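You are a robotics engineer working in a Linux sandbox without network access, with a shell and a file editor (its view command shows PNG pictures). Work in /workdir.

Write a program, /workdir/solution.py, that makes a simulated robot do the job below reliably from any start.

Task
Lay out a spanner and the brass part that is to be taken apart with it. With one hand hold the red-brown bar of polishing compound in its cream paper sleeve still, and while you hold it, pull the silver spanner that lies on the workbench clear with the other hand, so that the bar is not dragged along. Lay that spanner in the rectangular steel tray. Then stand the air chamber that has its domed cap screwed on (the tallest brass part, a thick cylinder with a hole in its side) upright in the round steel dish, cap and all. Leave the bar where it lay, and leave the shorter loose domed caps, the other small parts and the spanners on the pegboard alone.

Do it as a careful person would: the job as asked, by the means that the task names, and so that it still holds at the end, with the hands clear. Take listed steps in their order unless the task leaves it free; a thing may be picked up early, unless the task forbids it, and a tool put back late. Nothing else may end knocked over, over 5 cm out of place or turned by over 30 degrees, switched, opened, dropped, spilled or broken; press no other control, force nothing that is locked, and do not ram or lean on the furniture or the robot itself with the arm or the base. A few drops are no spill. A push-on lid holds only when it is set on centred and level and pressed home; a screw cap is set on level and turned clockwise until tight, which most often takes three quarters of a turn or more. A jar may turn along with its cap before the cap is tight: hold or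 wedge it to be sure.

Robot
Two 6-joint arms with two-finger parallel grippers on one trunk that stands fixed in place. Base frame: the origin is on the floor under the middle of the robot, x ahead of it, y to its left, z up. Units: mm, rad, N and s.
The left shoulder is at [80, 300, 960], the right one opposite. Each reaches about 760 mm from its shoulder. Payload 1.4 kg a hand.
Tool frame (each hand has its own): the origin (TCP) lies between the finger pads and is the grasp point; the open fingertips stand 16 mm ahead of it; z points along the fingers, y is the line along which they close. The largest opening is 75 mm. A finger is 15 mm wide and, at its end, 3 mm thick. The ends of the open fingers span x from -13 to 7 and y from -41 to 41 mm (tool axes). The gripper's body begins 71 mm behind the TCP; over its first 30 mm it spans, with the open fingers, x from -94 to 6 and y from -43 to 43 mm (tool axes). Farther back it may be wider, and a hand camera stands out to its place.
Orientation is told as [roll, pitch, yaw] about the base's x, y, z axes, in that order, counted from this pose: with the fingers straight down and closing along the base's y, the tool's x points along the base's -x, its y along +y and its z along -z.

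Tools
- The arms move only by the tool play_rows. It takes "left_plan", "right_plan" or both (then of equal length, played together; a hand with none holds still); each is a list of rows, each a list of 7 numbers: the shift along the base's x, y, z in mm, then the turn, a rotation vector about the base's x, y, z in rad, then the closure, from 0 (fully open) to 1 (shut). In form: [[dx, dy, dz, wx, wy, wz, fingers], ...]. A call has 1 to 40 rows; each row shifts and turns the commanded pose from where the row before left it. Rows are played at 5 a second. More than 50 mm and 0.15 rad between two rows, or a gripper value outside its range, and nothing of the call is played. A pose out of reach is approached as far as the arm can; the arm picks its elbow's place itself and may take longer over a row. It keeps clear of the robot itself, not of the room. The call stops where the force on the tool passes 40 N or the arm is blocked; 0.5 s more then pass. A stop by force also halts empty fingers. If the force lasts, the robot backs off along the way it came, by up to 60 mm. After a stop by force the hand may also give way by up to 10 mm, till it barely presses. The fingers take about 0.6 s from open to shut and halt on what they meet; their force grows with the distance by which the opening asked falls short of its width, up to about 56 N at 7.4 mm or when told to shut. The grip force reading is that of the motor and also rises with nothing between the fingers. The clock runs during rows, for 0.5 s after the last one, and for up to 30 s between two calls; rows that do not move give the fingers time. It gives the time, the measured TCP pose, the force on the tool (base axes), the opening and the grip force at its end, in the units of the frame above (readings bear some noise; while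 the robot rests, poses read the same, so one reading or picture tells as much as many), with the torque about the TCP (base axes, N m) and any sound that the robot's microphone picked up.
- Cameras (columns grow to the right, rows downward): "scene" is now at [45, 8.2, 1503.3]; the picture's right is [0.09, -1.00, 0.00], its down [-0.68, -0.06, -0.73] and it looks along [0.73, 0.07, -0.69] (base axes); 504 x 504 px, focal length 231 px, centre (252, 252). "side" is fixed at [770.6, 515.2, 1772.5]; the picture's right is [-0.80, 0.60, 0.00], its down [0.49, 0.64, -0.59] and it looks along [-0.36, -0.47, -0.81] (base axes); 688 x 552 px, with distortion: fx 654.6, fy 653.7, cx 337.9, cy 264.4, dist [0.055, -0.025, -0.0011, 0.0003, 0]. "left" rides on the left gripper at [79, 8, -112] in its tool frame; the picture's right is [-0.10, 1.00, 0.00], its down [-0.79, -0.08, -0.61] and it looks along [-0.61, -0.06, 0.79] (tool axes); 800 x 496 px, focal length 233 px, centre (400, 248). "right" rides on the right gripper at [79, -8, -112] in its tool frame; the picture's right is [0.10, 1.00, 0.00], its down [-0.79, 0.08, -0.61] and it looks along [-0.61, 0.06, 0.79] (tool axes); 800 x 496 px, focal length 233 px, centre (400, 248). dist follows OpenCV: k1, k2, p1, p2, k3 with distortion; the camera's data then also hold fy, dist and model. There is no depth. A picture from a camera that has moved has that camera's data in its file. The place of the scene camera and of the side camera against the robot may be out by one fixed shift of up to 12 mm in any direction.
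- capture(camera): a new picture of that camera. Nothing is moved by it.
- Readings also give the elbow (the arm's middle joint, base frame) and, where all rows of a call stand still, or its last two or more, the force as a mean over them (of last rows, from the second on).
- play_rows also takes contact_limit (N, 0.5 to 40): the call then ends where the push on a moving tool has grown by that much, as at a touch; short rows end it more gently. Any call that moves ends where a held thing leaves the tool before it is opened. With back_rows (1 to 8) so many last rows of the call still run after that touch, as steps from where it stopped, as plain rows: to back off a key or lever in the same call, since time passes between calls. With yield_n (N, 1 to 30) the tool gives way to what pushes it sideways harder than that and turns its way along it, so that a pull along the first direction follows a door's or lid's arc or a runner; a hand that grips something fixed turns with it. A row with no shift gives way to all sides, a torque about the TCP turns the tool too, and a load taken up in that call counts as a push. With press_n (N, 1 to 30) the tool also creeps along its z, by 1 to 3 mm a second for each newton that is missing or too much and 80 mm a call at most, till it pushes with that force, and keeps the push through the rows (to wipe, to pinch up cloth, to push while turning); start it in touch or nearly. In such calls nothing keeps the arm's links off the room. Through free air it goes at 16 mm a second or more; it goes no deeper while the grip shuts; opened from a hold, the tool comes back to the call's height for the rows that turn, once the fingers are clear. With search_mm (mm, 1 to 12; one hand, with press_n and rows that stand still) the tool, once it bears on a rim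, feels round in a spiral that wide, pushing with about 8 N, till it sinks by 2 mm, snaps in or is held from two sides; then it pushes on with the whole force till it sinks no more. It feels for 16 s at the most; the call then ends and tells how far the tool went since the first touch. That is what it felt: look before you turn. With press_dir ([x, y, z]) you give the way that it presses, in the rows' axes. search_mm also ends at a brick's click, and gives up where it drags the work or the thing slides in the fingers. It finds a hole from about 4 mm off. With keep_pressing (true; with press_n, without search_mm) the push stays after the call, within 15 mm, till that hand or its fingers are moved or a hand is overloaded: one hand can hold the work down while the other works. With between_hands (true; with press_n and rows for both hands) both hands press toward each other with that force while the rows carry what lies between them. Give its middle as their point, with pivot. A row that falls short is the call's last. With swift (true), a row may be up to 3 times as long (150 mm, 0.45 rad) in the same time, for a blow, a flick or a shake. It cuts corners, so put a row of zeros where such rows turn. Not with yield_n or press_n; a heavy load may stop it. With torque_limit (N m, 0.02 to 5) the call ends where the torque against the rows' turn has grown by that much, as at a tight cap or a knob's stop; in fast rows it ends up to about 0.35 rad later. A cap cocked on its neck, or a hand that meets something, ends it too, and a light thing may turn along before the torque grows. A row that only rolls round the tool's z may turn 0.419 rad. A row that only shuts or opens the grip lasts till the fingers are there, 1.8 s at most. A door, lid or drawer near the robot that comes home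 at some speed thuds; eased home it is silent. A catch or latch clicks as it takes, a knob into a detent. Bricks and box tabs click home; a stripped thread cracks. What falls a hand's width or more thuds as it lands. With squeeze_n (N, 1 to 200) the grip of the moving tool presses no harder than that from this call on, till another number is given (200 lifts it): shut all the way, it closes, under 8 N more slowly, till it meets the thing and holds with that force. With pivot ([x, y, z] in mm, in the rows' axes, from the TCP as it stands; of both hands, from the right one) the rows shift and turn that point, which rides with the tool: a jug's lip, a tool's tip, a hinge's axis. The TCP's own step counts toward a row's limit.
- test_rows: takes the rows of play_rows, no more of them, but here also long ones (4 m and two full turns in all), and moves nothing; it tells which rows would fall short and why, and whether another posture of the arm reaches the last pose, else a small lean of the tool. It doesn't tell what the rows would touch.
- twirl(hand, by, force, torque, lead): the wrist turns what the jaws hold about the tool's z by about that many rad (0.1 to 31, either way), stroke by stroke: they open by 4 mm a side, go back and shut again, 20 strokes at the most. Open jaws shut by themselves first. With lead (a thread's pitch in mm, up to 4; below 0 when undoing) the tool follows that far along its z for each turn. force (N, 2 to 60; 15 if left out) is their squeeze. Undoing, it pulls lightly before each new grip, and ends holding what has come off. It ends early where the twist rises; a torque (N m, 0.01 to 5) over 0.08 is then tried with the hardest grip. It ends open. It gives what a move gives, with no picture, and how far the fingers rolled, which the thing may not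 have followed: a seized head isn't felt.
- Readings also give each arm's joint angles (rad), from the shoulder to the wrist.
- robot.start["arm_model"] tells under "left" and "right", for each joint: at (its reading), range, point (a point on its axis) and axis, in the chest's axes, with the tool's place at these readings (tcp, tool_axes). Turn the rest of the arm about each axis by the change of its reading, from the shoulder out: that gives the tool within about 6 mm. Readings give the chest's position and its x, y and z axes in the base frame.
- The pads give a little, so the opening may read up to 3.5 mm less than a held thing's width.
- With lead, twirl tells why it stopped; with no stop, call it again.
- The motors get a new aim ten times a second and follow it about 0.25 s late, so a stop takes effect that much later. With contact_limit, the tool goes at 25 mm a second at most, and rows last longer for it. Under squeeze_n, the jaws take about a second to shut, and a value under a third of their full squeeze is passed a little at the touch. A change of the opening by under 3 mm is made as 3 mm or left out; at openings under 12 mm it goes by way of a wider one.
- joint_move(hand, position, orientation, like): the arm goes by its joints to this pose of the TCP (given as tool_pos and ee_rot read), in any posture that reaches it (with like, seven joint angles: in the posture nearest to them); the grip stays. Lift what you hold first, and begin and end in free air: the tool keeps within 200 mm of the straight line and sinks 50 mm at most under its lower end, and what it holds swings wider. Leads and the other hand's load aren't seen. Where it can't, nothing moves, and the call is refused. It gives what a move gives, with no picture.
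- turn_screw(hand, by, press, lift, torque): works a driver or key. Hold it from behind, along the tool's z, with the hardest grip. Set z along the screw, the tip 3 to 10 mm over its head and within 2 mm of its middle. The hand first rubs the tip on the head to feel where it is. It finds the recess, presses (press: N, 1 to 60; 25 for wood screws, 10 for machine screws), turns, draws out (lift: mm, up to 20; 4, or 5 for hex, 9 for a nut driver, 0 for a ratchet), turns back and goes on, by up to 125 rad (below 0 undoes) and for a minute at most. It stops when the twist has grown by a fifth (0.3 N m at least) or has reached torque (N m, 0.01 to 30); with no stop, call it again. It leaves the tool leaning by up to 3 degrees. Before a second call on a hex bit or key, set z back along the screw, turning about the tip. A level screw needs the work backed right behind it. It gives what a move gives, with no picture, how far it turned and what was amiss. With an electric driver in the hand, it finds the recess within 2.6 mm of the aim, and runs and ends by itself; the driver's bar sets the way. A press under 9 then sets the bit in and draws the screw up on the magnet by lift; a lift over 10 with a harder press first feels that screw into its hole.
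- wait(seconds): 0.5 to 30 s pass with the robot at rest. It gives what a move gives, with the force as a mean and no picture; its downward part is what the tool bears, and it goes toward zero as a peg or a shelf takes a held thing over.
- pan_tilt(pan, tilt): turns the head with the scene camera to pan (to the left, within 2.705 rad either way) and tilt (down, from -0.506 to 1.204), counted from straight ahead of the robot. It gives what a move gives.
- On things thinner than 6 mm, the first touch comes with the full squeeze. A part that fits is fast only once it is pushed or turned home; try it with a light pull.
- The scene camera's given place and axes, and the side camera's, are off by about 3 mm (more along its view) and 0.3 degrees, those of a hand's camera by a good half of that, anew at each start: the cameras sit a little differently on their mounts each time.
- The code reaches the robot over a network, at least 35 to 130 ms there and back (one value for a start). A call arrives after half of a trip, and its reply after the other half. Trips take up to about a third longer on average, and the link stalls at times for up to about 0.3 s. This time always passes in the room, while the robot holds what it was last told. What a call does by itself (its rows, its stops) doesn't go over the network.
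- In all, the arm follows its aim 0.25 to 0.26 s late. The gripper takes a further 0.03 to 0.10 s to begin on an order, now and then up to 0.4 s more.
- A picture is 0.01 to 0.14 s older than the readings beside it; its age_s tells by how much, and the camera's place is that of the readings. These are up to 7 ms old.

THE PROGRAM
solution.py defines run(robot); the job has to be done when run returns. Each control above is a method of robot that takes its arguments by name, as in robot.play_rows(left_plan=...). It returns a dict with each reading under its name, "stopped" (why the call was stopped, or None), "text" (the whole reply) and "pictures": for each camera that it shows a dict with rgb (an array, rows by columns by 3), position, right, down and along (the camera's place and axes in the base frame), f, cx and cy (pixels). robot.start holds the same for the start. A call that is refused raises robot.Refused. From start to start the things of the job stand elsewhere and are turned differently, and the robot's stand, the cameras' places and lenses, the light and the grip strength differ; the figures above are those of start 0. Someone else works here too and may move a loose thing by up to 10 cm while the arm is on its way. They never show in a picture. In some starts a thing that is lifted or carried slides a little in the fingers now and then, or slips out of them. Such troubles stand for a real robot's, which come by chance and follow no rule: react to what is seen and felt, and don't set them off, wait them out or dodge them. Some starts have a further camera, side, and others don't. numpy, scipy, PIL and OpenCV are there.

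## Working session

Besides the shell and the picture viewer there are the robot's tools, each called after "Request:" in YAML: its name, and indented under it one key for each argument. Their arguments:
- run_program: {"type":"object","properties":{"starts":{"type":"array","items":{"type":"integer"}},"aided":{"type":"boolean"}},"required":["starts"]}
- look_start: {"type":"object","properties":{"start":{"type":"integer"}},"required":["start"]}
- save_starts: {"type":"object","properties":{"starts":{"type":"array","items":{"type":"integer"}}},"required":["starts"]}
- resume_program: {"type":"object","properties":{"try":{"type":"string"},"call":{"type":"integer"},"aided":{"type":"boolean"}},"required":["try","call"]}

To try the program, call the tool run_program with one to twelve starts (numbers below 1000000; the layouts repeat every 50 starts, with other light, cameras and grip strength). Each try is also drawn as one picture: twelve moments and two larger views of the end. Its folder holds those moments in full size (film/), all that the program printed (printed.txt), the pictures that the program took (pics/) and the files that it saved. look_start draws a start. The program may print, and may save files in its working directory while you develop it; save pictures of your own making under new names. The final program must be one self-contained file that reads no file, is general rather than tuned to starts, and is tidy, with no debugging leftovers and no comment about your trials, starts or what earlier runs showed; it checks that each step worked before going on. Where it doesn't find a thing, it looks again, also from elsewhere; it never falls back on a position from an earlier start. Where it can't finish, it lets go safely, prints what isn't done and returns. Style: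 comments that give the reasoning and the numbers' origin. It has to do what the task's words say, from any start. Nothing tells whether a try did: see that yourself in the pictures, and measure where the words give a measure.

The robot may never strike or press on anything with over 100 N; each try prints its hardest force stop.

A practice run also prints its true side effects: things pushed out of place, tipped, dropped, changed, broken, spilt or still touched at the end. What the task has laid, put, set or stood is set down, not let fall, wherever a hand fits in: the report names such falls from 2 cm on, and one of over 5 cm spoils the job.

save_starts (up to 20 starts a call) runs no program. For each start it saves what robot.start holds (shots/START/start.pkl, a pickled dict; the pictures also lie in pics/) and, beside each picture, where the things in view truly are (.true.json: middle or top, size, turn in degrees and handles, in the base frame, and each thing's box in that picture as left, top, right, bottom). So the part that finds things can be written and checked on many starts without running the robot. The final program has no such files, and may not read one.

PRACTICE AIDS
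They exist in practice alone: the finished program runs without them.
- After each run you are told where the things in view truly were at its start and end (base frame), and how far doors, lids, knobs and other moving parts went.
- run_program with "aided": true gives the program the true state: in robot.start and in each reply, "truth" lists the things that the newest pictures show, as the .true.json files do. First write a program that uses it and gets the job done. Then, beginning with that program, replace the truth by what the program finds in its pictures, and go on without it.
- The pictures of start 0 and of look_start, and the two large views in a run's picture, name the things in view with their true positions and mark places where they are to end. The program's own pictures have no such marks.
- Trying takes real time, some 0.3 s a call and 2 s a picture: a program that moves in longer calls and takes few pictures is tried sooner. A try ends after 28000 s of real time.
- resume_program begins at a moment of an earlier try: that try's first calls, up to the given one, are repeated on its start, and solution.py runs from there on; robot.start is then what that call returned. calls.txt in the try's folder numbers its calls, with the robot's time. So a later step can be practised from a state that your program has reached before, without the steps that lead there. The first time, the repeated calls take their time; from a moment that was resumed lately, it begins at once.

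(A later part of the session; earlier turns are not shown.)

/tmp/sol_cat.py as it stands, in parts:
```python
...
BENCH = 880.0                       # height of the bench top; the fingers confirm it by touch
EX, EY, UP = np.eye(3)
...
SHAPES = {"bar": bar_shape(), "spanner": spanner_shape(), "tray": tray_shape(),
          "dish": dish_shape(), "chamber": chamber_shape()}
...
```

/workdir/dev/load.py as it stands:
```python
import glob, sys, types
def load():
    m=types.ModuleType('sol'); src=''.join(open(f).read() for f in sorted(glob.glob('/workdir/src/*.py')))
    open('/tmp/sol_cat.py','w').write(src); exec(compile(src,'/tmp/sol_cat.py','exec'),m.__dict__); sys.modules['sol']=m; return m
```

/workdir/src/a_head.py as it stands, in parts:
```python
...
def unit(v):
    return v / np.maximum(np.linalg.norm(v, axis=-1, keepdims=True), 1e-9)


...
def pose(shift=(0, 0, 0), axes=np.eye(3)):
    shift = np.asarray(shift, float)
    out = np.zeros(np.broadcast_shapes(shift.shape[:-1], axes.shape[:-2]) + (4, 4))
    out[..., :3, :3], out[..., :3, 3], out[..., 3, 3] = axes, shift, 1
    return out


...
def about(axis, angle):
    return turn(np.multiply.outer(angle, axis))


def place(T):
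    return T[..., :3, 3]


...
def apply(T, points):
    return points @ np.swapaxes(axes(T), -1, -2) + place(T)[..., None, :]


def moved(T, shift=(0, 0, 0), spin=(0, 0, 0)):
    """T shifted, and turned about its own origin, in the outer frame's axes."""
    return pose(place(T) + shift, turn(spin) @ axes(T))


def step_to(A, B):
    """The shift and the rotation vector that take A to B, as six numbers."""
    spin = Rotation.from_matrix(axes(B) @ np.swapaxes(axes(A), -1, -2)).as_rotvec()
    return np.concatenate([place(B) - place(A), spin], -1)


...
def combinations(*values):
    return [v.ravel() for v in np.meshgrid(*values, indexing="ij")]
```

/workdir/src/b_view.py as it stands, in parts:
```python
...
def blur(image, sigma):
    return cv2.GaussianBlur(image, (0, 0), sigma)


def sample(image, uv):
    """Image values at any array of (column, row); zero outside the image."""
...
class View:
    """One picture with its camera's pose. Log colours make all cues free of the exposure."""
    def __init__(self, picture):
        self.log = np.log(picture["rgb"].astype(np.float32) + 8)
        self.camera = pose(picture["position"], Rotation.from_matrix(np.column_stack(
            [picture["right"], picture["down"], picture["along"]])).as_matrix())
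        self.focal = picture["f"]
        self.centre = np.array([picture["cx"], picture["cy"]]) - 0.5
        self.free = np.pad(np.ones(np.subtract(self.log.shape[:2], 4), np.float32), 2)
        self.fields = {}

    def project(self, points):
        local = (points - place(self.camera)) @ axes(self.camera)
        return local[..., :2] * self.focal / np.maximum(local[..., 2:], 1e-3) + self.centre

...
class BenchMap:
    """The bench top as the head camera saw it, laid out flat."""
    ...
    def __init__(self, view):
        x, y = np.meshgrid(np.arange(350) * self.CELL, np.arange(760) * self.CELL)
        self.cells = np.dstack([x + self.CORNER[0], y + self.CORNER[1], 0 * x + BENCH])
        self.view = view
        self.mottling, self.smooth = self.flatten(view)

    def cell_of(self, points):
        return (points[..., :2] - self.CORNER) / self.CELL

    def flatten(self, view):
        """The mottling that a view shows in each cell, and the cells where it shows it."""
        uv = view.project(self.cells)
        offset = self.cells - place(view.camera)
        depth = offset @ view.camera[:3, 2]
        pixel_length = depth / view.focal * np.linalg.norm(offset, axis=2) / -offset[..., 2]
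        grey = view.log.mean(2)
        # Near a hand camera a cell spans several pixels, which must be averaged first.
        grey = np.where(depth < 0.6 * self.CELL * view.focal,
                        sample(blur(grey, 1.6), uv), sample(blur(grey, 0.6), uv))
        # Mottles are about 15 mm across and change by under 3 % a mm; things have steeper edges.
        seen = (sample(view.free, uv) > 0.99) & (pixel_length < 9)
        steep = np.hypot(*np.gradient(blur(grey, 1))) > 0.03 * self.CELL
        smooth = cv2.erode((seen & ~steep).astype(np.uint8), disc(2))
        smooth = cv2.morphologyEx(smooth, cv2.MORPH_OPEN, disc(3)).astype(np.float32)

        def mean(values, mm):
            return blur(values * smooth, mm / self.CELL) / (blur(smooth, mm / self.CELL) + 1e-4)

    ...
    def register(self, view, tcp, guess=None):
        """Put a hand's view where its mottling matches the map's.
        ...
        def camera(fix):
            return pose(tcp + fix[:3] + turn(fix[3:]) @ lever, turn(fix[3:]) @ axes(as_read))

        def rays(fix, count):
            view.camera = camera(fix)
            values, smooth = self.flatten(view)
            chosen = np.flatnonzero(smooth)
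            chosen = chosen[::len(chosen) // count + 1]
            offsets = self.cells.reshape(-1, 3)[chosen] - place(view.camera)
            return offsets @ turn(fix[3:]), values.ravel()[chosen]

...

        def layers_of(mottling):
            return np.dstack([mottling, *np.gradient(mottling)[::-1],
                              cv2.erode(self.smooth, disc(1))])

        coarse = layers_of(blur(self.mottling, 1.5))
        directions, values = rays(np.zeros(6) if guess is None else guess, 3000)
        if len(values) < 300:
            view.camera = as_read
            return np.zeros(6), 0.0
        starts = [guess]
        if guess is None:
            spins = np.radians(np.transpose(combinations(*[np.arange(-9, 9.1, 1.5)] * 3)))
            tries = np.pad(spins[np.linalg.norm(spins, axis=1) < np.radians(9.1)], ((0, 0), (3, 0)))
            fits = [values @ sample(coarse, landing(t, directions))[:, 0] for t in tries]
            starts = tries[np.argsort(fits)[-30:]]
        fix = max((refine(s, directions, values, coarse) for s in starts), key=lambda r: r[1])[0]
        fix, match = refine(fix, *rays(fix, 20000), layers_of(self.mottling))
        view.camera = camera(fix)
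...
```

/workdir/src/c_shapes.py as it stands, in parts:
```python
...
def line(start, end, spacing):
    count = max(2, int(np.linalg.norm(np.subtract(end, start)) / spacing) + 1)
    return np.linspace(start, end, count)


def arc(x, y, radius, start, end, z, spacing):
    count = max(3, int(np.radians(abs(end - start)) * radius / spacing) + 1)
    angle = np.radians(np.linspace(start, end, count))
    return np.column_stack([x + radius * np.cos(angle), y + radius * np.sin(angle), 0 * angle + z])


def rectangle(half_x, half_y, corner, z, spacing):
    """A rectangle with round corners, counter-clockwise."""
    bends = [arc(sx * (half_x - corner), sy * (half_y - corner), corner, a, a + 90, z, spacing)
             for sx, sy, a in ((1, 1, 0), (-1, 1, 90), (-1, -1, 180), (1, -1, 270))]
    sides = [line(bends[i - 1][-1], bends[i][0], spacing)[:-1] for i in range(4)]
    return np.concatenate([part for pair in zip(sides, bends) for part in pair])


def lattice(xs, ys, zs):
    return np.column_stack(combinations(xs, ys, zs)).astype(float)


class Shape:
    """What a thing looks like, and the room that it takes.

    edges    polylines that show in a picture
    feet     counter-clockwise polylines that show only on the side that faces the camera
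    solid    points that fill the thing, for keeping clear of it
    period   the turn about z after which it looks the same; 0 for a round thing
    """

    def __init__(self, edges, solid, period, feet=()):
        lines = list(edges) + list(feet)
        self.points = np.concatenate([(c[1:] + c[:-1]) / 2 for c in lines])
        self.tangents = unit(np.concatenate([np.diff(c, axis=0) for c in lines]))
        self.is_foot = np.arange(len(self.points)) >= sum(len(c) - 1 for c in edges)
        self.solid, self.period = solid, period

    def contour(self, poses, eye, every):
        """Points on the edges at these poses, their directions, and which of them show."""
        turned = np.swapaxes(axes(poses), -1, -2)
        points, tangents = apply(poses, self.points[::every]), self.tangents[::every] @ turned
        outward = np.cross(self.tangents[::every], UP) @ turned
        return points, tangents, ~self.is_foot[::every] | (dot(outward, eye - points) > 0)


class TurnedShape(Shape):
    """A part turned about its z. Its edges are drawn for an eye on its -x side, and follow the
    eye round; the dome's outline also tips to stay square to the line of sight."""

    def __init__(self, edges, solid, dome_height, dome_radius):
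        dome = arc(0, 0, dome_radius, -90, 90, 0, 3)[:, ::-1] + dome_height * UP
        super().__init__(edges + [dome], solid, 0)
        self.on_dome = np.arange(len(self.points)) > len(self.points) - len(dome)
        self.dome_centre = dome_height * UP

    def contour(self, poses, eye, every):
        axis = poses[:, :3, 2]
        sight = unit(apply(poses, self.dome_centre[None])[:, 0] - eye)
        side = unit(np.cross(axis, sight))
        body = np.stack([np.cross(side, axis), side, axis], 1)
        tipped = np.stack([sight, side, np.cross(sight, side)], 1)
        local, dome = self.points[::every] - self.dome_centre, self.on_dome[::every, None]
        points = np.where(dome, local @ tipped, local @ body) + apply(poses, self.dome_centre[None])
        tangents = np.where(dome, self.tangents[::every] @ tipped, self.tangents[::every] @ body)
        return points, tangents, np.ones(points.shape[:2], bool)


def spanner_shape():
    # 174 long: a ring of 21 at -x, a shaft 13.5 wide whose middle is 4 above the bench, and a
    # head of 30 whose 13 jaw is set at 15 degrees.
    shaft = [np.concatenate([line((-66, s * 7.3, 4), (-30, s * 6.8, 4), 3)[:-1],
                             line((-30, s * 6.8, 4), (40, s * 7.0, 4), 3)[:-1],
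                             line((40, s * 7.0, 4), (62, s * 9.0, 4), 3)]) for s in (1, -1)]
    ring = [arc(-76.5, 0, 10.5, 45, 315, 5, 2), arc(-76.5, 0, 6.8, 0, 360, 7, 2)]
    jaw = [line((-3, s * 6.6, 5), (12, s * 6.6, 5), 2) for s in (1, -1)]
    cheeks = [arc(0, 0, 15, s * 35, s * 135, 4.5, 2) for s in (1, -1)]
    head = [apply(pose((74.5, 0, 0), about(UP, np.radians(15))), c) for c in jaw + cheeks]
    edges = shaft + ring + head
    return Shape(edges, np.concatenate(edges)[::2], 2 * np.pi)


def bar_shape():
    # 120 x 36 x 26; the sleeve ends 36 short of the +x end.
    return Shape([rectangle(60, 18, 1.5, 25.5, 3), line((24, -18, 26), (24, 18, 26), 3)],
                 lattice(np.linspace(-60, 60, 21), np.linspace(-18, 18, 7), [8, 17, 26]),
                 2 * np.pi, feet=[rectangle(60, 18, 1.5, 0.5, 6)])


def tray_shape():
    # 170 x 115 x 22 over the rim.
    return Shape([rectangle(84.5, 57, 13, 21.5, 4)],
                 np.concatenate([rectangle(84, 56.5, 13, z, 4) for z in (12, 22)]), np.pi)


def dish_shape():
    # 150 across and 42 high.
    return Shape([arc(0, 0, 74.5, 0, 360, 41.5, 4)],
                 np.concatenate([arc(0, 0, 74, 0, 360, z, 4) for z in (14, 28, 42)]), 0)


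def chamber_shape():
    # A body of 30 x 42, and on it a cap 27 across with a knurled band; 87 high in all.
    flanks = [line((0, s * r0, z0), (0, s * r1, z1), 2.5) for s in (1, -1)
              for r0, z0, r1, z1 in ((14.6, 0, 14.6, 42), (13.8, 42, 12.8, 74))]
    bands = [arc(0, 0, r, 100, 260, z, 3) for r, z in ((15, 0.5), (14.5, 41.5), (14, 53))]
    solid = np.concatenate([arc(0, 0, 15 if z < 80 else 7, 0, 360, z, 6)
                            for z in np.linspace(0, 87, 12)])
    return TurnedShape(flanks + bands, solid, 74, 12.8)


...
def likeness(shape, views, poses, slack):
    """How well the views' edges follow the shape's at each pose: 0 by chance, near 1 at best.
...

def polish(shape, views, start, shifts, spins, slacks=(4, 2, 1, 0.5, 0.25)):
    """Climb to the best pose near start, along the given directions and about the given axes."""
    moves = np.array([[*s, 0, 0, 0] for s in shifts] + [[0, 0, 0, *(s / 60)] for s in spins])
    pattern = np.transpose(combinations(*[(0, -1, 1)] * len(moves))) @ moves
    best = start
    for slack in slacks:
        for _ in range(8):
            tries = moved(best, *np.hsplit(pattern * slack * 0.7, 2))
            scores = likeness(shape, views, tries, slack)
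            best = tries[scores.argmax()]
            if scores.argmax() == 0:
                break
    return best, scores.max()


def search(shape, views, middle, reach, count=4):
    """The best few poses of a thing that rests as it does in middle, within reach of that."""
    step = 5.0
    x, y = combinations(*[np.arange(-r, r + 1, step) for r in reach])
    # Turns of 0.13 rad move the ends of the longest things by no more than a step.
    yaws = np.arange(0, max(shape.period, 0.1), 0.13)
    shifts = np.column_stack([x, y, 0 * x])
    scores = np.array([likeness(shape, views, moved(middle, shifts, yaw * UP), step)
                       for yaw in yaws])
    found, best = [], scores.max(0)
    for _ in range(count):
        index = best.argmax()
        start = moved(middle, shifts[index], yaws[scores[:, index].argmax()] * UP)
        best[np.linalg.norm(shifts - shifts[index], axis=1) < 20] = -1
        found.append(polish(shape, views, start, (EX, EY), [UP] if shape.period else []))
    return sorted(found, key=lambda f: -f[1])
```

```bash
cd /workdir; cat > dev/data.py <<'E'
import sys,time,pickle,json; sys.path.insert(0,'/workdir/dev')
from load import load; load()
from sol import *
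np.set_printoptions(precision=2,suppress=True,linewidth=190)
N={'bar':'bar of polishing compound','spanner':'13 mm spanner','tray':'steel parts tray','dish':'steel parts dish','chamber':'air chamber'}
def truth(s):
    T={}
    for c in ('scene','left','right','side'):
        try:
            for t in json.load(open(f'/workdir/shots/{s%50}/pics/000_{c}.true.json'))['things']: T.setdefault(t['name'],t)
        except FileNotFoundError: pass
    out={}
    for n,k in N.items():
        t=T.get(k) or T.get({'tray':'parts tray','dish':'dish'}.get(n)); c=t.get('centre') or t['top']
        out[n]=pose((c[0],c[1],BENCH),about(UP,np.radians(t['yaw'])))
    return out
def save(f,im): cv2.imwrite(f,np.ascontiguousarray(im[...,::-1]))
def tile(ims,n):
    h=max(i.shape[0] for i in ims); w=max(i.shape[1] for i in ims)
    ims=[cv2.copyMakeBorder(i,0,h-i.shape[0],0,w-i.shape[1],0) for i in ims]
    while len(ims)%n: ims.append(np.zeros_like(ims[0]))
    return np.vstack([np.hstack(ims[i:i+n]) for i in range(0,len(ims),n)])
def rgb(v): return np.clip(np.exp(v.log)-8,0,255).astype(np.uint8)
def draw(im,v,shape,T,col=(255,0,255),k=1):
    P,_,f=shape.contour(T[None],place(v.camera),1)
    for u in (v.project(P[0][f[0]])+.5)*k:
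        if 0<=u[0]<im.shape[1] and 0<=u[1]<im.shape[0]: im[int(u[1]),int(u[0])]=col
def views(s):
    L=pickle.load(open(f'/workdir/runs/005_start{s}/log.pkl','rb'))
    v0=View(L[0]); v0.tag='scene'; M=BenchMap(v0); out=[v0]
    for c in L[2:]:
        v=View(c); v.tag=c['tag']; v.cam=c['cam']; m=np.ones(v.free.shape,np.uint8)
        cv2.fillPoly(m,[np.array([[335,200],[350,200],[350,330],[455,330],[455,200],[475,200],[600,320],[530,496],[280,496],[200,330]])],0); v.free*=m
        v.fix,v.match=M.register(v,np.array(c['read'][c['cam']+'_tool_pos'])); out.append(v)
    return M,out
E
python3 - <<'E'
import sys; sys.path.insert(0,'dev')
from data import *
D={s:views(s) for s in (1,2,4,5,8,13,17,21)}
pickle.dump(D,open('/tmp/D.pkl','wb'))
print([round(float(min(v.match for v in V[1:])),2) for M,V in D.values()])
probes={'red':('bar',lattice([32,42,52],[-10,0,10],[26])),'cream':('bar',lattice(np.arange(-52,20,8),[-12,0,12],[26])),'shaft':('spanner',lattice(np.arange(-60,61,10),[-2,2],[5])),
 'tray':('tray',lattice([-40,0,40],[-20,0,20],[4])),'dish':('dish',lattice([-25,0,25],[-25,0,25],[20])),'body':('chamber',lattice([0],[0],np.arange(0,40,4))),'cap':('chamber',lattice([0],[0],np.arange(45,80,4)))}
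st={}
for s,(M,V) in D.items():
    T=truth(s); P={n:polish(SHAPES[n],V[:5],search(SHAPES[n],V[:5],T[n],(15,15),1)[0][0],(EX,EY),[UP])[0] for n in T}
    print(s,' '.join('%s%s'%(n[:3],np.round(place(P[n])[:2]-place(T[n])[:2],1)) for n in T))
    for v in V:
        uv=v.project(M.cells[(M.smooth>0)&(np.abs(M.cells[...,0]-540)<120)&(np.abs(M.cells[...,1])<450)]); ok=sample(v.free,uv)>.99
        b=np.median(sample(v.log,uv[ok]),0)
        for k,(n,pts) in probes.items():
            uv=v.project(apply(P[n],pts))
            if sample(v.free,uv).min()<.99: continue
            d=np.median(sample(v.log,uv),0)-b
            st.setdefault((k,v.tag=='scene'),[]).append([d.mean(),d[0]-d[1],d[1]-d[2]])
for k in sorted(st): print(k,len(st[k]),*np.percentile(st[k],[0,10,50,100],axis=0).T)
E
```

```text
[0.69, 0.68, 0.68, 0.65, 0.73, 0.64, 0.64, 0.63]
1 bar[ 3.8 -0.5] spa[ 2.6 -1.2] tra[ 1.5 -4.8] dis[5.  2.4] cha[5.  1.7]
2 bar[3.4 1.8] spa[2.3 2.6] tra[-0.5  2.9] dis[5.7 2.4] cha[4.6 1.9]
4 bar[14.5 -6.4] spa[13.9 -8.4] tra[ 13.8 -11.6] dis[15.5 -2.7] cha[16.8 -3.6]
5 bar[-2.4 -8.8] spa[-2.9 -9.3] tra[-3.6 -7.9] dis[ 0.3 -6.8] cha[-3.  -9.3]
8 bar[ 9.8 -0.2] spa[8.  1.9] tra[7.7 0.3] dis[9.8 4.3] cha[8.4 3.1]
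13 bar[ 5.2 -4.3] spa[ 7.6 -4. ] tra[ 3.2 -5.2] dis[ 6.9 -1.5] cha[ 9.  -2.4]
17 bar[ 1.9 -2.6] spa[ 1.6 -2.1] tra[ 0.3 -5.2] dis[ 1.8 -0.2] cha[ 1.8 -2. ]
21 bar[ 1.6 -3.3] spa[ 4.1 -4.1] tra[ 0.9 -8.2] dis[3.2 1.9] cha[ 4.8 -1.2]
('body', False) 62 [-1.06 -0.72 -0.36  0.26] [0.02 0.06 0.14 0.31] [-0.07  0.02  0.23  0.48]
('body', True) 8 [-0.85 -0.62 -0.42 -0.24] [0.08 0.11 0.14 0.24] [0.19 0.21 0.31 0.43]
('cap', False) 58 [-0.92 -0.66 -0.38  0.12] [0.1  0.14 0.19 0.38] [-0.02  0.05  0.23  0.46]
('cap', True) 8 [-0.63 -0.59 -0.5  -0.4 ] [0.17 0.18 0.23 0.26] [0.26 0.32 0.37 0.43]
('cream', False) 55 [0.4  0.54 0.63 0.76] [-0.05 -0.04 -0.    0.1 ] [-0.16 -0.08 -0.03  0.06]
('cream', True) 8 [0.56 0.59 0.67 0.77] [-0.02 -0.02  0.01  0.04] [-0.06 -0.05 -0.02  0.  ]
('dish', False) 21 [-0.07 -0.04  0.21  0.8 ] [-0.17 -0.05  0.01  0.07] [-0.36 -0.16 -0.09 -0.02]
('dish', True) 8 [-0.04 -0.01  0.15  0.49] [-0.14 -0.03  0.03  0.07] [-0.27 -0.22 -0.06 -0.  ]
('red', False) 61 [-0.9   0.17  0.24  0.38] [0.14 0.16 0.23 0.7 ] [-0.09 -0.02  0.03  0.17]
('red', True) 8 [0.21 0.21 0.26 0.28] [0.17 0.17 0.21 0.27] [0.01 0.01 0.02 0.04]
('shaft', False) 52 [-0.06  0.31  0.47  0.74] [-0.16 -0.07  0.    0.15] [-0.23 -0.17 -0.08  0.12]
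('shaft', True) 8 [0.5  0.51 0.7  0.85] [-0.06 -0.06 -0.03  0.03] [-0.14 -0.14 -0.12 -0.05]
('tray', False) 41 [0.23 0.27 0.45 0.84] [-0.06 -0.01  0.01  0.06] [-0.13 -0.1  -0.06  0.03]
('tray', True) 8 [0.43 0.48 0.58 0.85] [-0.08 -0.06 -0.02  0.01] [-0.17 -0.13 -0.08 -0.07]
```

```bash
cd /workdir; python3 - <<'E'
import re
p='src/b_view.py'; s=open(p).read()
s=s.replace('''        self.log = np.log(picture["rgb"].astype(np.float32) + 8)
''','''        self.log = np.log(picture["rgb"].astype(np.float32) + 8)
        red, green, blue = np.moveaxis(blur(self.log, 0.6), 2, 0)
        self.colour = np.dstack([(red + green + blue) / 3, red - green, green - blue])
        self.ground = None          # the bare bench's colour in each cell of the bench map
''')
s=s.replace('''        self.view = view
        self.mottling, self.smooth = self.flatten(view)

    def cell_of(self, points):
        return (points[..., :2] - self.CORNER) / self.CELL
''','''        self.view = view
        self.mottling, self.smooth = self.flatten(view)
        # Most of what is smooth 450 to 700 mm ahead is bench; its hue tells the rest of it.
        hue = sample(blur(view.colour, 1), view.project(self.cells))[..., 1:]
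        ahead = (self.smooth > 0) & (abs(self.cells[..., 0] - 575) < 125)
        self.hue = np.median(hue[ahead], 0)
        self.bare = (self.smooth > 0) & (abs(hue - self.hue) < (0.09, 0.2)).all(2)
        self.learn_ground(view)

    @classmethod
    def cell_of(cls, points):
        return (points[..., :2] - cls.CORNER) / cls.CELL

    def learn_ground(self, view):
        """Sheen and shade change the bench's colour from place to place and view to view."""
        uv = view.project(self.cells)
        weight = (self.bare * (sample(view.free, uv) > 0.99)).astype(np.float32)[..., None]
        colour = sample(view.colour, uv) * weight
        overall = colour.sum((0, 1)) / (weight.sum() + 1e-6)
        sigma = 35 / self.CELL
        view.ground = (blur(colour, sigma) + 0.01 * overall) / (blur(weight, sigma)[..., None] + 0.01)
''')
s=s.replace('''            view.camera = as_read
            return np.zeros(6), 0.0
''','''            return guess, 0.0
''')
s=s.replace('''        view.camera = camera(fix)
        return fix, match
''','''        view.camera = camera(fix)
        self.learn_ground(view)
        return fix, match
''')
open(p,'w').write(s)
p='src/c_shapes.py'; s=open(p).read()
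s=s.replace('''class Shape:
''','''# Colours as ranges of (brightness, red over green, green over blue), in natural logs, less
# those of the bare bench nearby. They span what the head and hand cameras show of each.
GROUND = ((-0.6, -0.05, -0.2), (0.15, 0.05, 0.1))
CREAM = ((0.35, -0.08, -0.15), (1.4, 0.1, 0.15))
RED_BROWN = ((-0.6, 0.15, -0.1), (0.5, 0.8, 0.25))
STEEL = ((0.25, -0.15, -0.3), (1.6, 0.1, 0.03))
DULL_STEEL = ((-0.2, -0.15, -0.45), (1.4, 0.1, -0.03))
BRASS = ((-1.1, 0.08, 0.1), (0.0, 0.4, 0.55))
COLOUR_SLACK = np.array([0.15, 0.05, 0.08])


class Shape:
''')
s=s.replace('''    solid    points that fill''','''    patches  pairs of points and the colour to be seen there
    solid    points that fill''')
s=s.replace("def __init__(self, edges, solid, period, feet=()):","def __init__(self, edges, patches, solid, period, feet=()):")
s=s.replace('''        self.solid, self.period = solid, period
''','''        self.patches, self.solid, self.period = patches, solid, period

    def facing(self, poses, eye):
        """The poses in which the edges and patches are drawn for this eye."""
        return poses
''')
i=s.index('class TurnedShape'); j=s.index('def spanner_shape')
s=s[:i]+'''class TurnedShape(Shape):
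    """A domed part turned about its z. It is drawn for an eye on its -x side and follows the
    eye round; the dome's outline also tips to stay square to the line of sight."""

    def __init__(self, edges, patches, solid, dome_height, dome_radius):
        self.dome_centre = dome_height * UP
        dome = arc(0, 0, dome_radius, -90, 90, 0, 3)[:, ::-1] + self.dome_centre
        super().__init__(edges + [dome], patches, solid, 0)
        self.on_dome = np.arange(len(self.points)) > len(self.points) - len(dome)

    def facing(self, poses, eye):
        axis = poses[:, :3, 2]
        side = unit(np.cross(axis, place(poses) - eye))
        return pose(place(poses), np.stack([np.cross(side, axis), side, axis], 2))

    def contour(self, poses, eye, every):
        poses = self.facing(poses, eye)
        points, tangents, shown = super().contour(poses, eye, every)
        centre = apply(poses, self.dome_centre[None])
        sight, side = unit(centre[:, 0] - eye), poses[:, :3, 1]
        tipped = np.stack([sight, side, np.cross(sight, side)], 1)
        dome = self.on_dome[::every]
        points[:, dome] = centre + (self.points[::every][dome] - self.dome_centre) @ tipped
        tangents[:, dome] = self.tangents[::every][dome] @ tipped
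        return points, tangents, shown


'''+s[j:]
s=s.replace('''    return Shape(edges, np.concatenate(edges)[::2], 2 * np.pi)''','''    along = np.linspace(-55, 55, 8)
    patches = [(lattice(along, [0], [5]), STEEL), (lattice(along, [-19, 19], [2]), GROUND)]
    return Shape(edges, patches, np.concatenate(edges)[::2], 2 * np.pi)''')
s=s.replace('''    return Shape([rectangle(60, 18, 1.5, 25.5, 3), line((24, -18, 26), (24, 18, 26), 3)],
''','''    return Shape([rectangle(60, 18, 1.5, 25.5, 3), line((24, -18, 26), (24, 18, 26), 3)],
                 [(lattice([-52, -30, -8, 15], [-11, 0, 11], [26]), CREAM),
                  (lattice([33, 50], [-9, 0, 9], [26]), RED_BROWN)],
''')
s=s.replace('''    return Shape([rectangle(84.5, 57, 13, 21.5, 4)],
''','''    return Shape([rectangle(84.5, 57, 13, 21.5, 4)],
                 [(lattice([-50, -17, 17, 50], [-25, 0, 25], [12]), STEEL)],
''')
s=s.replace('''    return Shape([arc(0, 0, 74.5, 0, 360, 41.5, 4)],
''','''    return Shape([arc(0, 0, 74.5, 0, 360, 41.5, 4)],
                 [(lattice([-35, 0, 35], [-35, 0, 35], [42]), DULL_STEEL),
                  (arc(0, 0, 95, 0, 360, 30, 40), GROUND)],
''')
s=s.replace('''    return TurnedShape(flanks + bands, solid, 74, 12.8)''','''    patches = [(lattice([0], [-6, 6], [0, 12, 24, 36]), BRASS),
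               (lattice([0], [-5, 5], [48, 58, 68]), BRASS),
               (lattice([0], [-26, 26], [0, 15, 30, 45]), GROUND)]
    return TurnedShape(flanks + bands, patches, solid, 74, 12.8)''')
s=s.replace('''def polish(''','''def colour_fit(shape, views, poses):
    """From 0 to 1: how well the shape's patches have their colours at each pose."""
    fit = 1.0
    for points, (low, high) in shape.patches:
        right, shown = 0.0, 1e-3
        for view in views:
            uv = view.project(apply(shape.facing(poses, place(view.camera)), points))
            colour = sample(view.colour, uv)
            colour -= sample(view.ground, BenchMap.cell_of(place(poses)))[:, None]
            excess = (colour - np.clip(colour, low, high)) / COLOUR_SLACK
            free = sample(view.free, uv)
            right, shown = right + dot(np.exp(-dot(excess, excess)), free), shown + free.sum(1)
        fit = fit * right / shown
    return fit ** (1 / len(shape.patches))


def polish(''')
i=s.index('def search(')
s=s[:i]+'''def search(shape, views, middle, reach):
    """Where, within reach of middle, a thing that rests as it does there may be.

    Returns a few (score, pose), the best first. Colours narrow the field, edges pin it down.
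    """
    step = 5.0
    # Turns of 0.13 rad move the ends of the longest things by no more than a step.
    x, y = combinations(*[np.arange(-r, r + 1, step) for r in reach])
    shortlist = []
    for yaw in np.arange(0, max(shape.period, 0.1), 0.13):
        poses = moved(middle, np.column_stack([x, y, 0 * x]), yaw * UP)
        tint = colour_fit(shape, views, poses)
        shortlist += [(poses[i], tint[i]) for i in np.argsort(-tint)[:max(300, len(x) // 20)]]
    poses, tint = map(np.array, zip(*shortlist))
    scores = likeness(shape, views, poses, step) * tint
    found = []
    for _ in range(4):
        start = poses[scores.argmax()]
        scores[np.linalg.norm(place(poses) - place(start), axis=1) < 15] = -1
        # Either end may be the one in front: the ends differ only in small details.
        for spin in (0, np.pi) if shape.period > np.pi else (0,):
            best, edges = polish(shape, views, moved(start, spin=spin * UP), (EX, EY),
                                 [UP] if shape.period else [])
            found.append((edges * colour_fit(shape, views, best[None])[0], best))
    return sorted(found, key=lambda f: -f[0])


'''
open(p,'w').write(s)
E
cat > dev/t_det.py <<'E'
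import sys; sys.path.insert(0,'dev')
from data import *
import multiprocessing as mp
cv2.setNumThreads(1)
def job(s):
    M,V=views(s); T=truth(s); out=''
    for vs in (V[:1],V[:3]):
        out+=f'{s:2d}'; t=time.time()
        for n in N:
            f=search(SHAPES[n],vs,pose((530,0,BENCH)),(220,600))
            e=[np.linalg.norm(place(a)[:2]-place(T[n])[:2]) for b,a in f]
            good=[b for (b,a),d in zip(f,e) if d<20]; bad=[b for (b,a),d in zip(f,e) if d>=40]
            dy=np.degrees(step_to(T[n],f[0][1])[5]); dy=(dy+90)%180-90 if n=='tray' else dy if SHAPES[n].period else 0
            out+=' | %s %.2f/%.2f e%2.0f %4.0f'%(n[:3],max(good+[0]),max(bad+[0]),e[0],dy)
        out+=' %.0fs\n'%(time.time()-t)
    return out
with mp.Pool(2) as p:
    for o in p.imap(job,(1,2,4,5,8,13,17,21)): print(o,end='',flush=True)
E
OMP_NUM_THREADS=1 OPENBLAS_NUM_THREADS=1 python3 dev/t_det.py
```

```text
 1 | bar 0.70/0.00 e 4   -1 | spa 0.61/0.31 e 4   -0 | tra 0.16/0.18 e42   -3 | dis 0.00/0.34 e648    0 | cha 0.40/0.00 e 1    0 11s
 1 | bar 0.68/0.00 e 4   -0 | spa 0.52/0.00 e 2   -0 | tra 0.24/0.00 e 5   -0 | dis 0.00/0.19 e670    0 | cha 0.35/0.06 e 3    0 30s
 2 | bar 0.67/0.16 e 5   -0 | spa 0.55/0.35 e 4   -0 | tra 0.21/0.11 e 3   -1 | dis 0.00/0.13 e37    0 | cha 0.36/0.17 e 8    0 10s
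 2 | bar 0.68/0.00 e 4   -0 | spa 0.60/0.00 e 3   -0 | tra 0.00/0.11 e731  -72 | dis 0.00/0.13 e182    0 | cha 0.33/0.07 e 5    0 23s
 4 | bar 0.65/0.00 e16   -1 | spa 0.62/0.30 e15   -1 | tra 0.21/0.17 e16   -0 | dis 0.00/0.30 e757    0 | cha 0.36/0.21 e14    0 9s
 4 | bar 0.68/0.00 e16   -0 | spa 0.57/0.00 e16   -0 | tra 0.26/0.20 e18   -1 | dis 0.00/0.19 e767    0 | cha 0.29/0.06 e18    0 60s
 5 | bar 0.67/0.26 e 8    1 | spa 0.57/0.32 e11    0 | tra 0.00/0.16 e460   65 | dis 0.00/0.22 e250    0 | cha 0.34/0.13 e12    0 7s
 5 | bar 0.65/0.13 e 9    0 | spa 0.49/0.00 e11   -0 | tra 0.20/0.00 e10   -0 | dis 0.00/0.14 e261    0 | cha 0.25/0.06 e10    0 34s
 8 | bar 0.66/0.14 e10    0 | spa 0.56/0.36 e 9   -0 | tra 0.25/0.00 e10    2 | dis 0.00/0.29 e473    0 | cha 0.43/0.20 e11    0 19s
 8 | bar 0.68/0.00 e10   -0 | spa 0.52/0.00 e 8    0 | tra 0.26/0.00 e 9    1 | dis 0.00/0.19 e490    0 | cha 0.31/0.08 e 9    0 49s
13 | bar 0.65/0.00 e 8    0 | spa 0.49/0.34 e 8    1 | tra 0.24/0.14 e 5    0 | dis 0.00/0.31 e534    0 | cha 0.33/0.14 e 7    0 13s
13 | bar 0.63/0.00 e 7    0 | spa 0.38/0.00 e 8    2 | tra 0.32/0.00 e 6   -0 | dis 0.00/0.18 e553    0 | cha 0.29/0.00 e 9    0 49s
17 | bar 0.66/0.00 e 3    0 | spa 0.63/0.29 e 5    0 | tra 0.17/0.14 e22   -1 | dis 0.00/0.38 e509    0 | cha 0.36/0.16 e 6    0 21s
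17 | bar 0.69/0.00 e 3    0 | spa 0.56/0.00 e 4    0 | tra 0.35/0.00 e 2   -0 | dis 0.00/0.16 e304    0 | cha 0.35/0.04 e 3    0 25s
21 | bar 0.70/0.00 e 4   -0 | spa 0.52/0.00 e 7   -0 | tra 0.24/0.20 e18   -0 | dis 0.00/0.15 e288    0 | cha 0.35/0.17 e 6    0 12s
21 | bar 0.60/0.00 e 3   -0 | spa 0.50/0.00 e 8   -1 | tra 0.22/0.00 e 7    0 | dis 0.00/0.11 e454    0 | cha 0.32/0.05 e 5    0 27s
```

```bash
cd /workdir; python3 - <<'E'
p='src/b_view.py'; s=open(p).read()
s=s.replace('''        self.hue = np.median(hue[ahead], 0)
        self.bare = (self.smooth > 0) & (abs(hue - self.hue) < (0.09, 0.2)).all(2)
''','''        alike = (self.smooth > 0) & (abs(hue - np.median(hue[ahead], 0)) < (0.09, 0.2)).all(2)
        # The floors of tray and dish are smooth too, but are islands of under 20000 mm2.
        _, labels, stats, _ = cv2.connectedComponentsWithStats(alike.astype(np.uint8))
        self.bare = alike & (stats[labels, cv2.CC_STAT_AREA] * self.CELL ** 2 > 25000)
''')
open(p,'w').write(s)
p='src/c_shapes.py'; s=open(p).read()
i=s.index('def colour_fit('); j=s.index('def polish(')
s=s[:i]+'''def patch_fit(view, poses, points, colours):
    """How many of the points show a colour in the given range, and how many are in view."""
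    uv = view.project(apply(poses, points))
    ground = sample(view.ground, BenchMap.cell_of(place(poses)))
    colour = sample(view.colour, uv) - ground[:, None]
    excess = (colour - np.clip(colour, *colours)) / COLOUR_SLACK
    free = sample(view.free, uv)
    return dot(np.exp(-np.minimum(dot(excess, excess), 20)), free), free.sum(1)


def colour_fit(shape, views, poses):
    """From 0 to 1: how well the shape's patches have their colours at each pose."""
    fit = 1.0
    for patch in shape.patches:
        right, shown = np.sum([patch_fit(view, shape.facing(poses, place(view.camera)), *patch)
                               for view in views], 0)
        fit = fit * right / (shown + 1e-3)
    return fit ** (1 / len(shape.patches))


'''+s[j:]
i=s.index('def search(')
s=s[:i]+'''def search(shape, views, middle, reach):
    """The likeliest pose, and its score, of a thing that rests as it does in middle.

    The first view proposes places within reach (in x and y) of middle, by colours and then by
    edges; all views together judge them.
    """
    step, view = 5.0, views[0]
    x, y = combinations(*[np.arange(-r, r + 1, step) for r in reach])
    places = moved(middle, np.column_stack([x, y, 0 * x]))
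    # Where bare bench shows at the thing's core, no turn of it needs trying.
    core = shape.solid.mean(0)[None] + lattice([-3, 3], [-3, 3], [0])
    bare, shown = patch_fit(view, places, core, GROUND)
    places = places[(bare < 0.9 * shown) | (np.hypot(x, y) < 2 * step)]
    # Turns of 0.13 rad move the ends of the longest things by no more than a step.
    poses = np.concatenate([moved(places, spin=yaw * UP)
                            for yaw in np.arange(0, max(shape.period, 0.1), 0.13)])
    tint = np.concatenate([colour_fit(shape, [view], part)
                           for part in np.array_split(poses, len(poses) // 5000 + 1)])
    shortlist = np.argsort(-tint)[:10000]
    poses = poses[shortlist]
    scores = likeness(shape, [view], poses, step) * tint[shortlist]
    found = []
    for _ in range(5):
        start = poses[scores.argmax()]
        scores[np.linalg.norm(place(poses) - place(start), axis=1) < 15] = -1
        # Either end may be the one in front: the ends differ only in small details.
        for spin in (0, np.pi) if shape.period > np.pi else (0,):
            best, edges = polish(shape, views, moved(start, spin=spin * UP), (EX, EY),
                                 [UP] if shape.period else [])
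            found.append((best, edges * colour_fit(shape, views, best[None])[0]))
    return sorted(found, key=lambda f: -f[1])


'''
open(p,'w').write(s)
E
sed -i 's/for b,a in f\]/for a,b in f]/; s/(b,a),d/(a,b),d/g; s/f\[0\]\[1\]/f[0][0]/' dev/t_det.py; export OMP_NUM_THREADS=1 OPENBLAS_NUM_THREADS=1; python3 dev/t_det.py
```

```text
 1 | bar 0.70/0.18 e 4   -1 | spa 0.61/0.33 e 4   -0 | tra 0.55/0.00 e22    2 | dis 0.49/0.41 e 6    0 | cha 0.40/0.12 e 1    0 5s
 1 | bar 0.68/0.09 e 4   -0 | spa 0.53/0.21 e 2   -0 | tra 0.54/0.00 e 2   -1 | dis 0.49/0.26 e 6    0 | cha 0.35/0.05 e 3    0 4s
 2 | bar 0.67/0.16 e 5   -0 | spa 0.55/0.35 e 4   -0 | tra 0.64/0.00 e 3   -1 | dis 0.53/0.25 e 7    0 | cha 0.36/0.17 e 8    0 3s
 2 | bar 0.68/0.07 e 4   -0 | spa 0.60/0.19 e 3   -0 | tra 0.61/0.00 e 3   -1 | dis 0.52/0.15 e 8    0 | cha 0.33/0.07 e 5    0 3s
 4 | bar 0.65/0.17 e16   -1 | spa 0.62/0.30 e15   -1 | tra 0.64/0.00 e 6   -0 | dis 0.40/0.33 e11    0 | cha 0.36/0.21 e14    0 3s
 4 | bar 0.68/0.10 e16   -0 | spa 0.57/0.17 e16   -0 | tra 0.55/0.00 e18   -1 | dis 0.39/0.21 e15    0 | cha 0.29/0.07 e18    0 3s
 5 | bar 0.67/0.25 e 8    1 | spa 0.57/0.32 e11    0 | tra 0.57/0.00 e10   -0 | dis 0.52/0.35 e 7    0 | cha 0.32/0.13 e11    0 3s
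 5 | bar 0.65/0.13 e 9    0 | spa 0.49/0.23 e11   -0 | tra 0.53/0.00 e10   -0 | dis 0.46/0.24 e 5    0 | cha 0.24/0.04 e10    0 4s
 8 | bar 0.66/0.14 e10    0 | spa 0.56/0.36 e 9   -0 | tra 0.65/0.28 e18    2 | dis 0.47/0.36 e10    0 | cha 0.43/0.20 e11    0 3s
 8 | bar 0.68/0.08 e10   -0 | spa 0.52/0.22 e 8    0 | tra 0.57/0.19 e 9    1 | dis 0.45/0.24 e10    0 | cha 0.31/0.06 e 9    0 4s
13 | bar 0.65/0.00 e 8    0 | spa 0.49/0.35 e 8    1 | tra 0.64/0.00 e19   -1 | dis 0.39/0.32 e11    0 | cha 0.33/0.14 e 7    0 4s
13 | bar 0.62/0.00 e 7    0 | spa 0.38/0.20 e 8    2 | tra 0.55/0.00 e 6   -1 | dis 0.34/0.18 e 7    0 | cha 0.29/0.04 e 8    0 5s
17 | bar 0.66/0.16 e 3    0 | spa 0.63/0.30 e 5    0 | tra 0.60/0.00 e22   -1 | dis 0.53/0.40 e 2    0 | cha 0.36/0.16 e 6    0 3s
17 | bar 0.69/0.10 e 3    0 | spa 0.56/0.18 e 3    0 | tra 0.60/0.00 e 2   -0 | dis 0.53/0.23 e 3    0 | cha 0.35/0.04 e 3    0 3s
21 | bar 0.70/0.15 e 4    0 | spa 0.52/0.00 e 7   -0 | tra 0.58/0.33 e 7   -0 | dis 0.47/0.26 e 4    0 | cha 0.35/0.17 e 6    0 3s
21 | bar 0.60/0.09 e 4   -0 | spa 0.50/0.00 e 8   -1 | tra 0.62/0.23 e 7    0 | dis 0.40/0.20 e 3    0 | cha 0.32/0.05 e 5    0 3s
```

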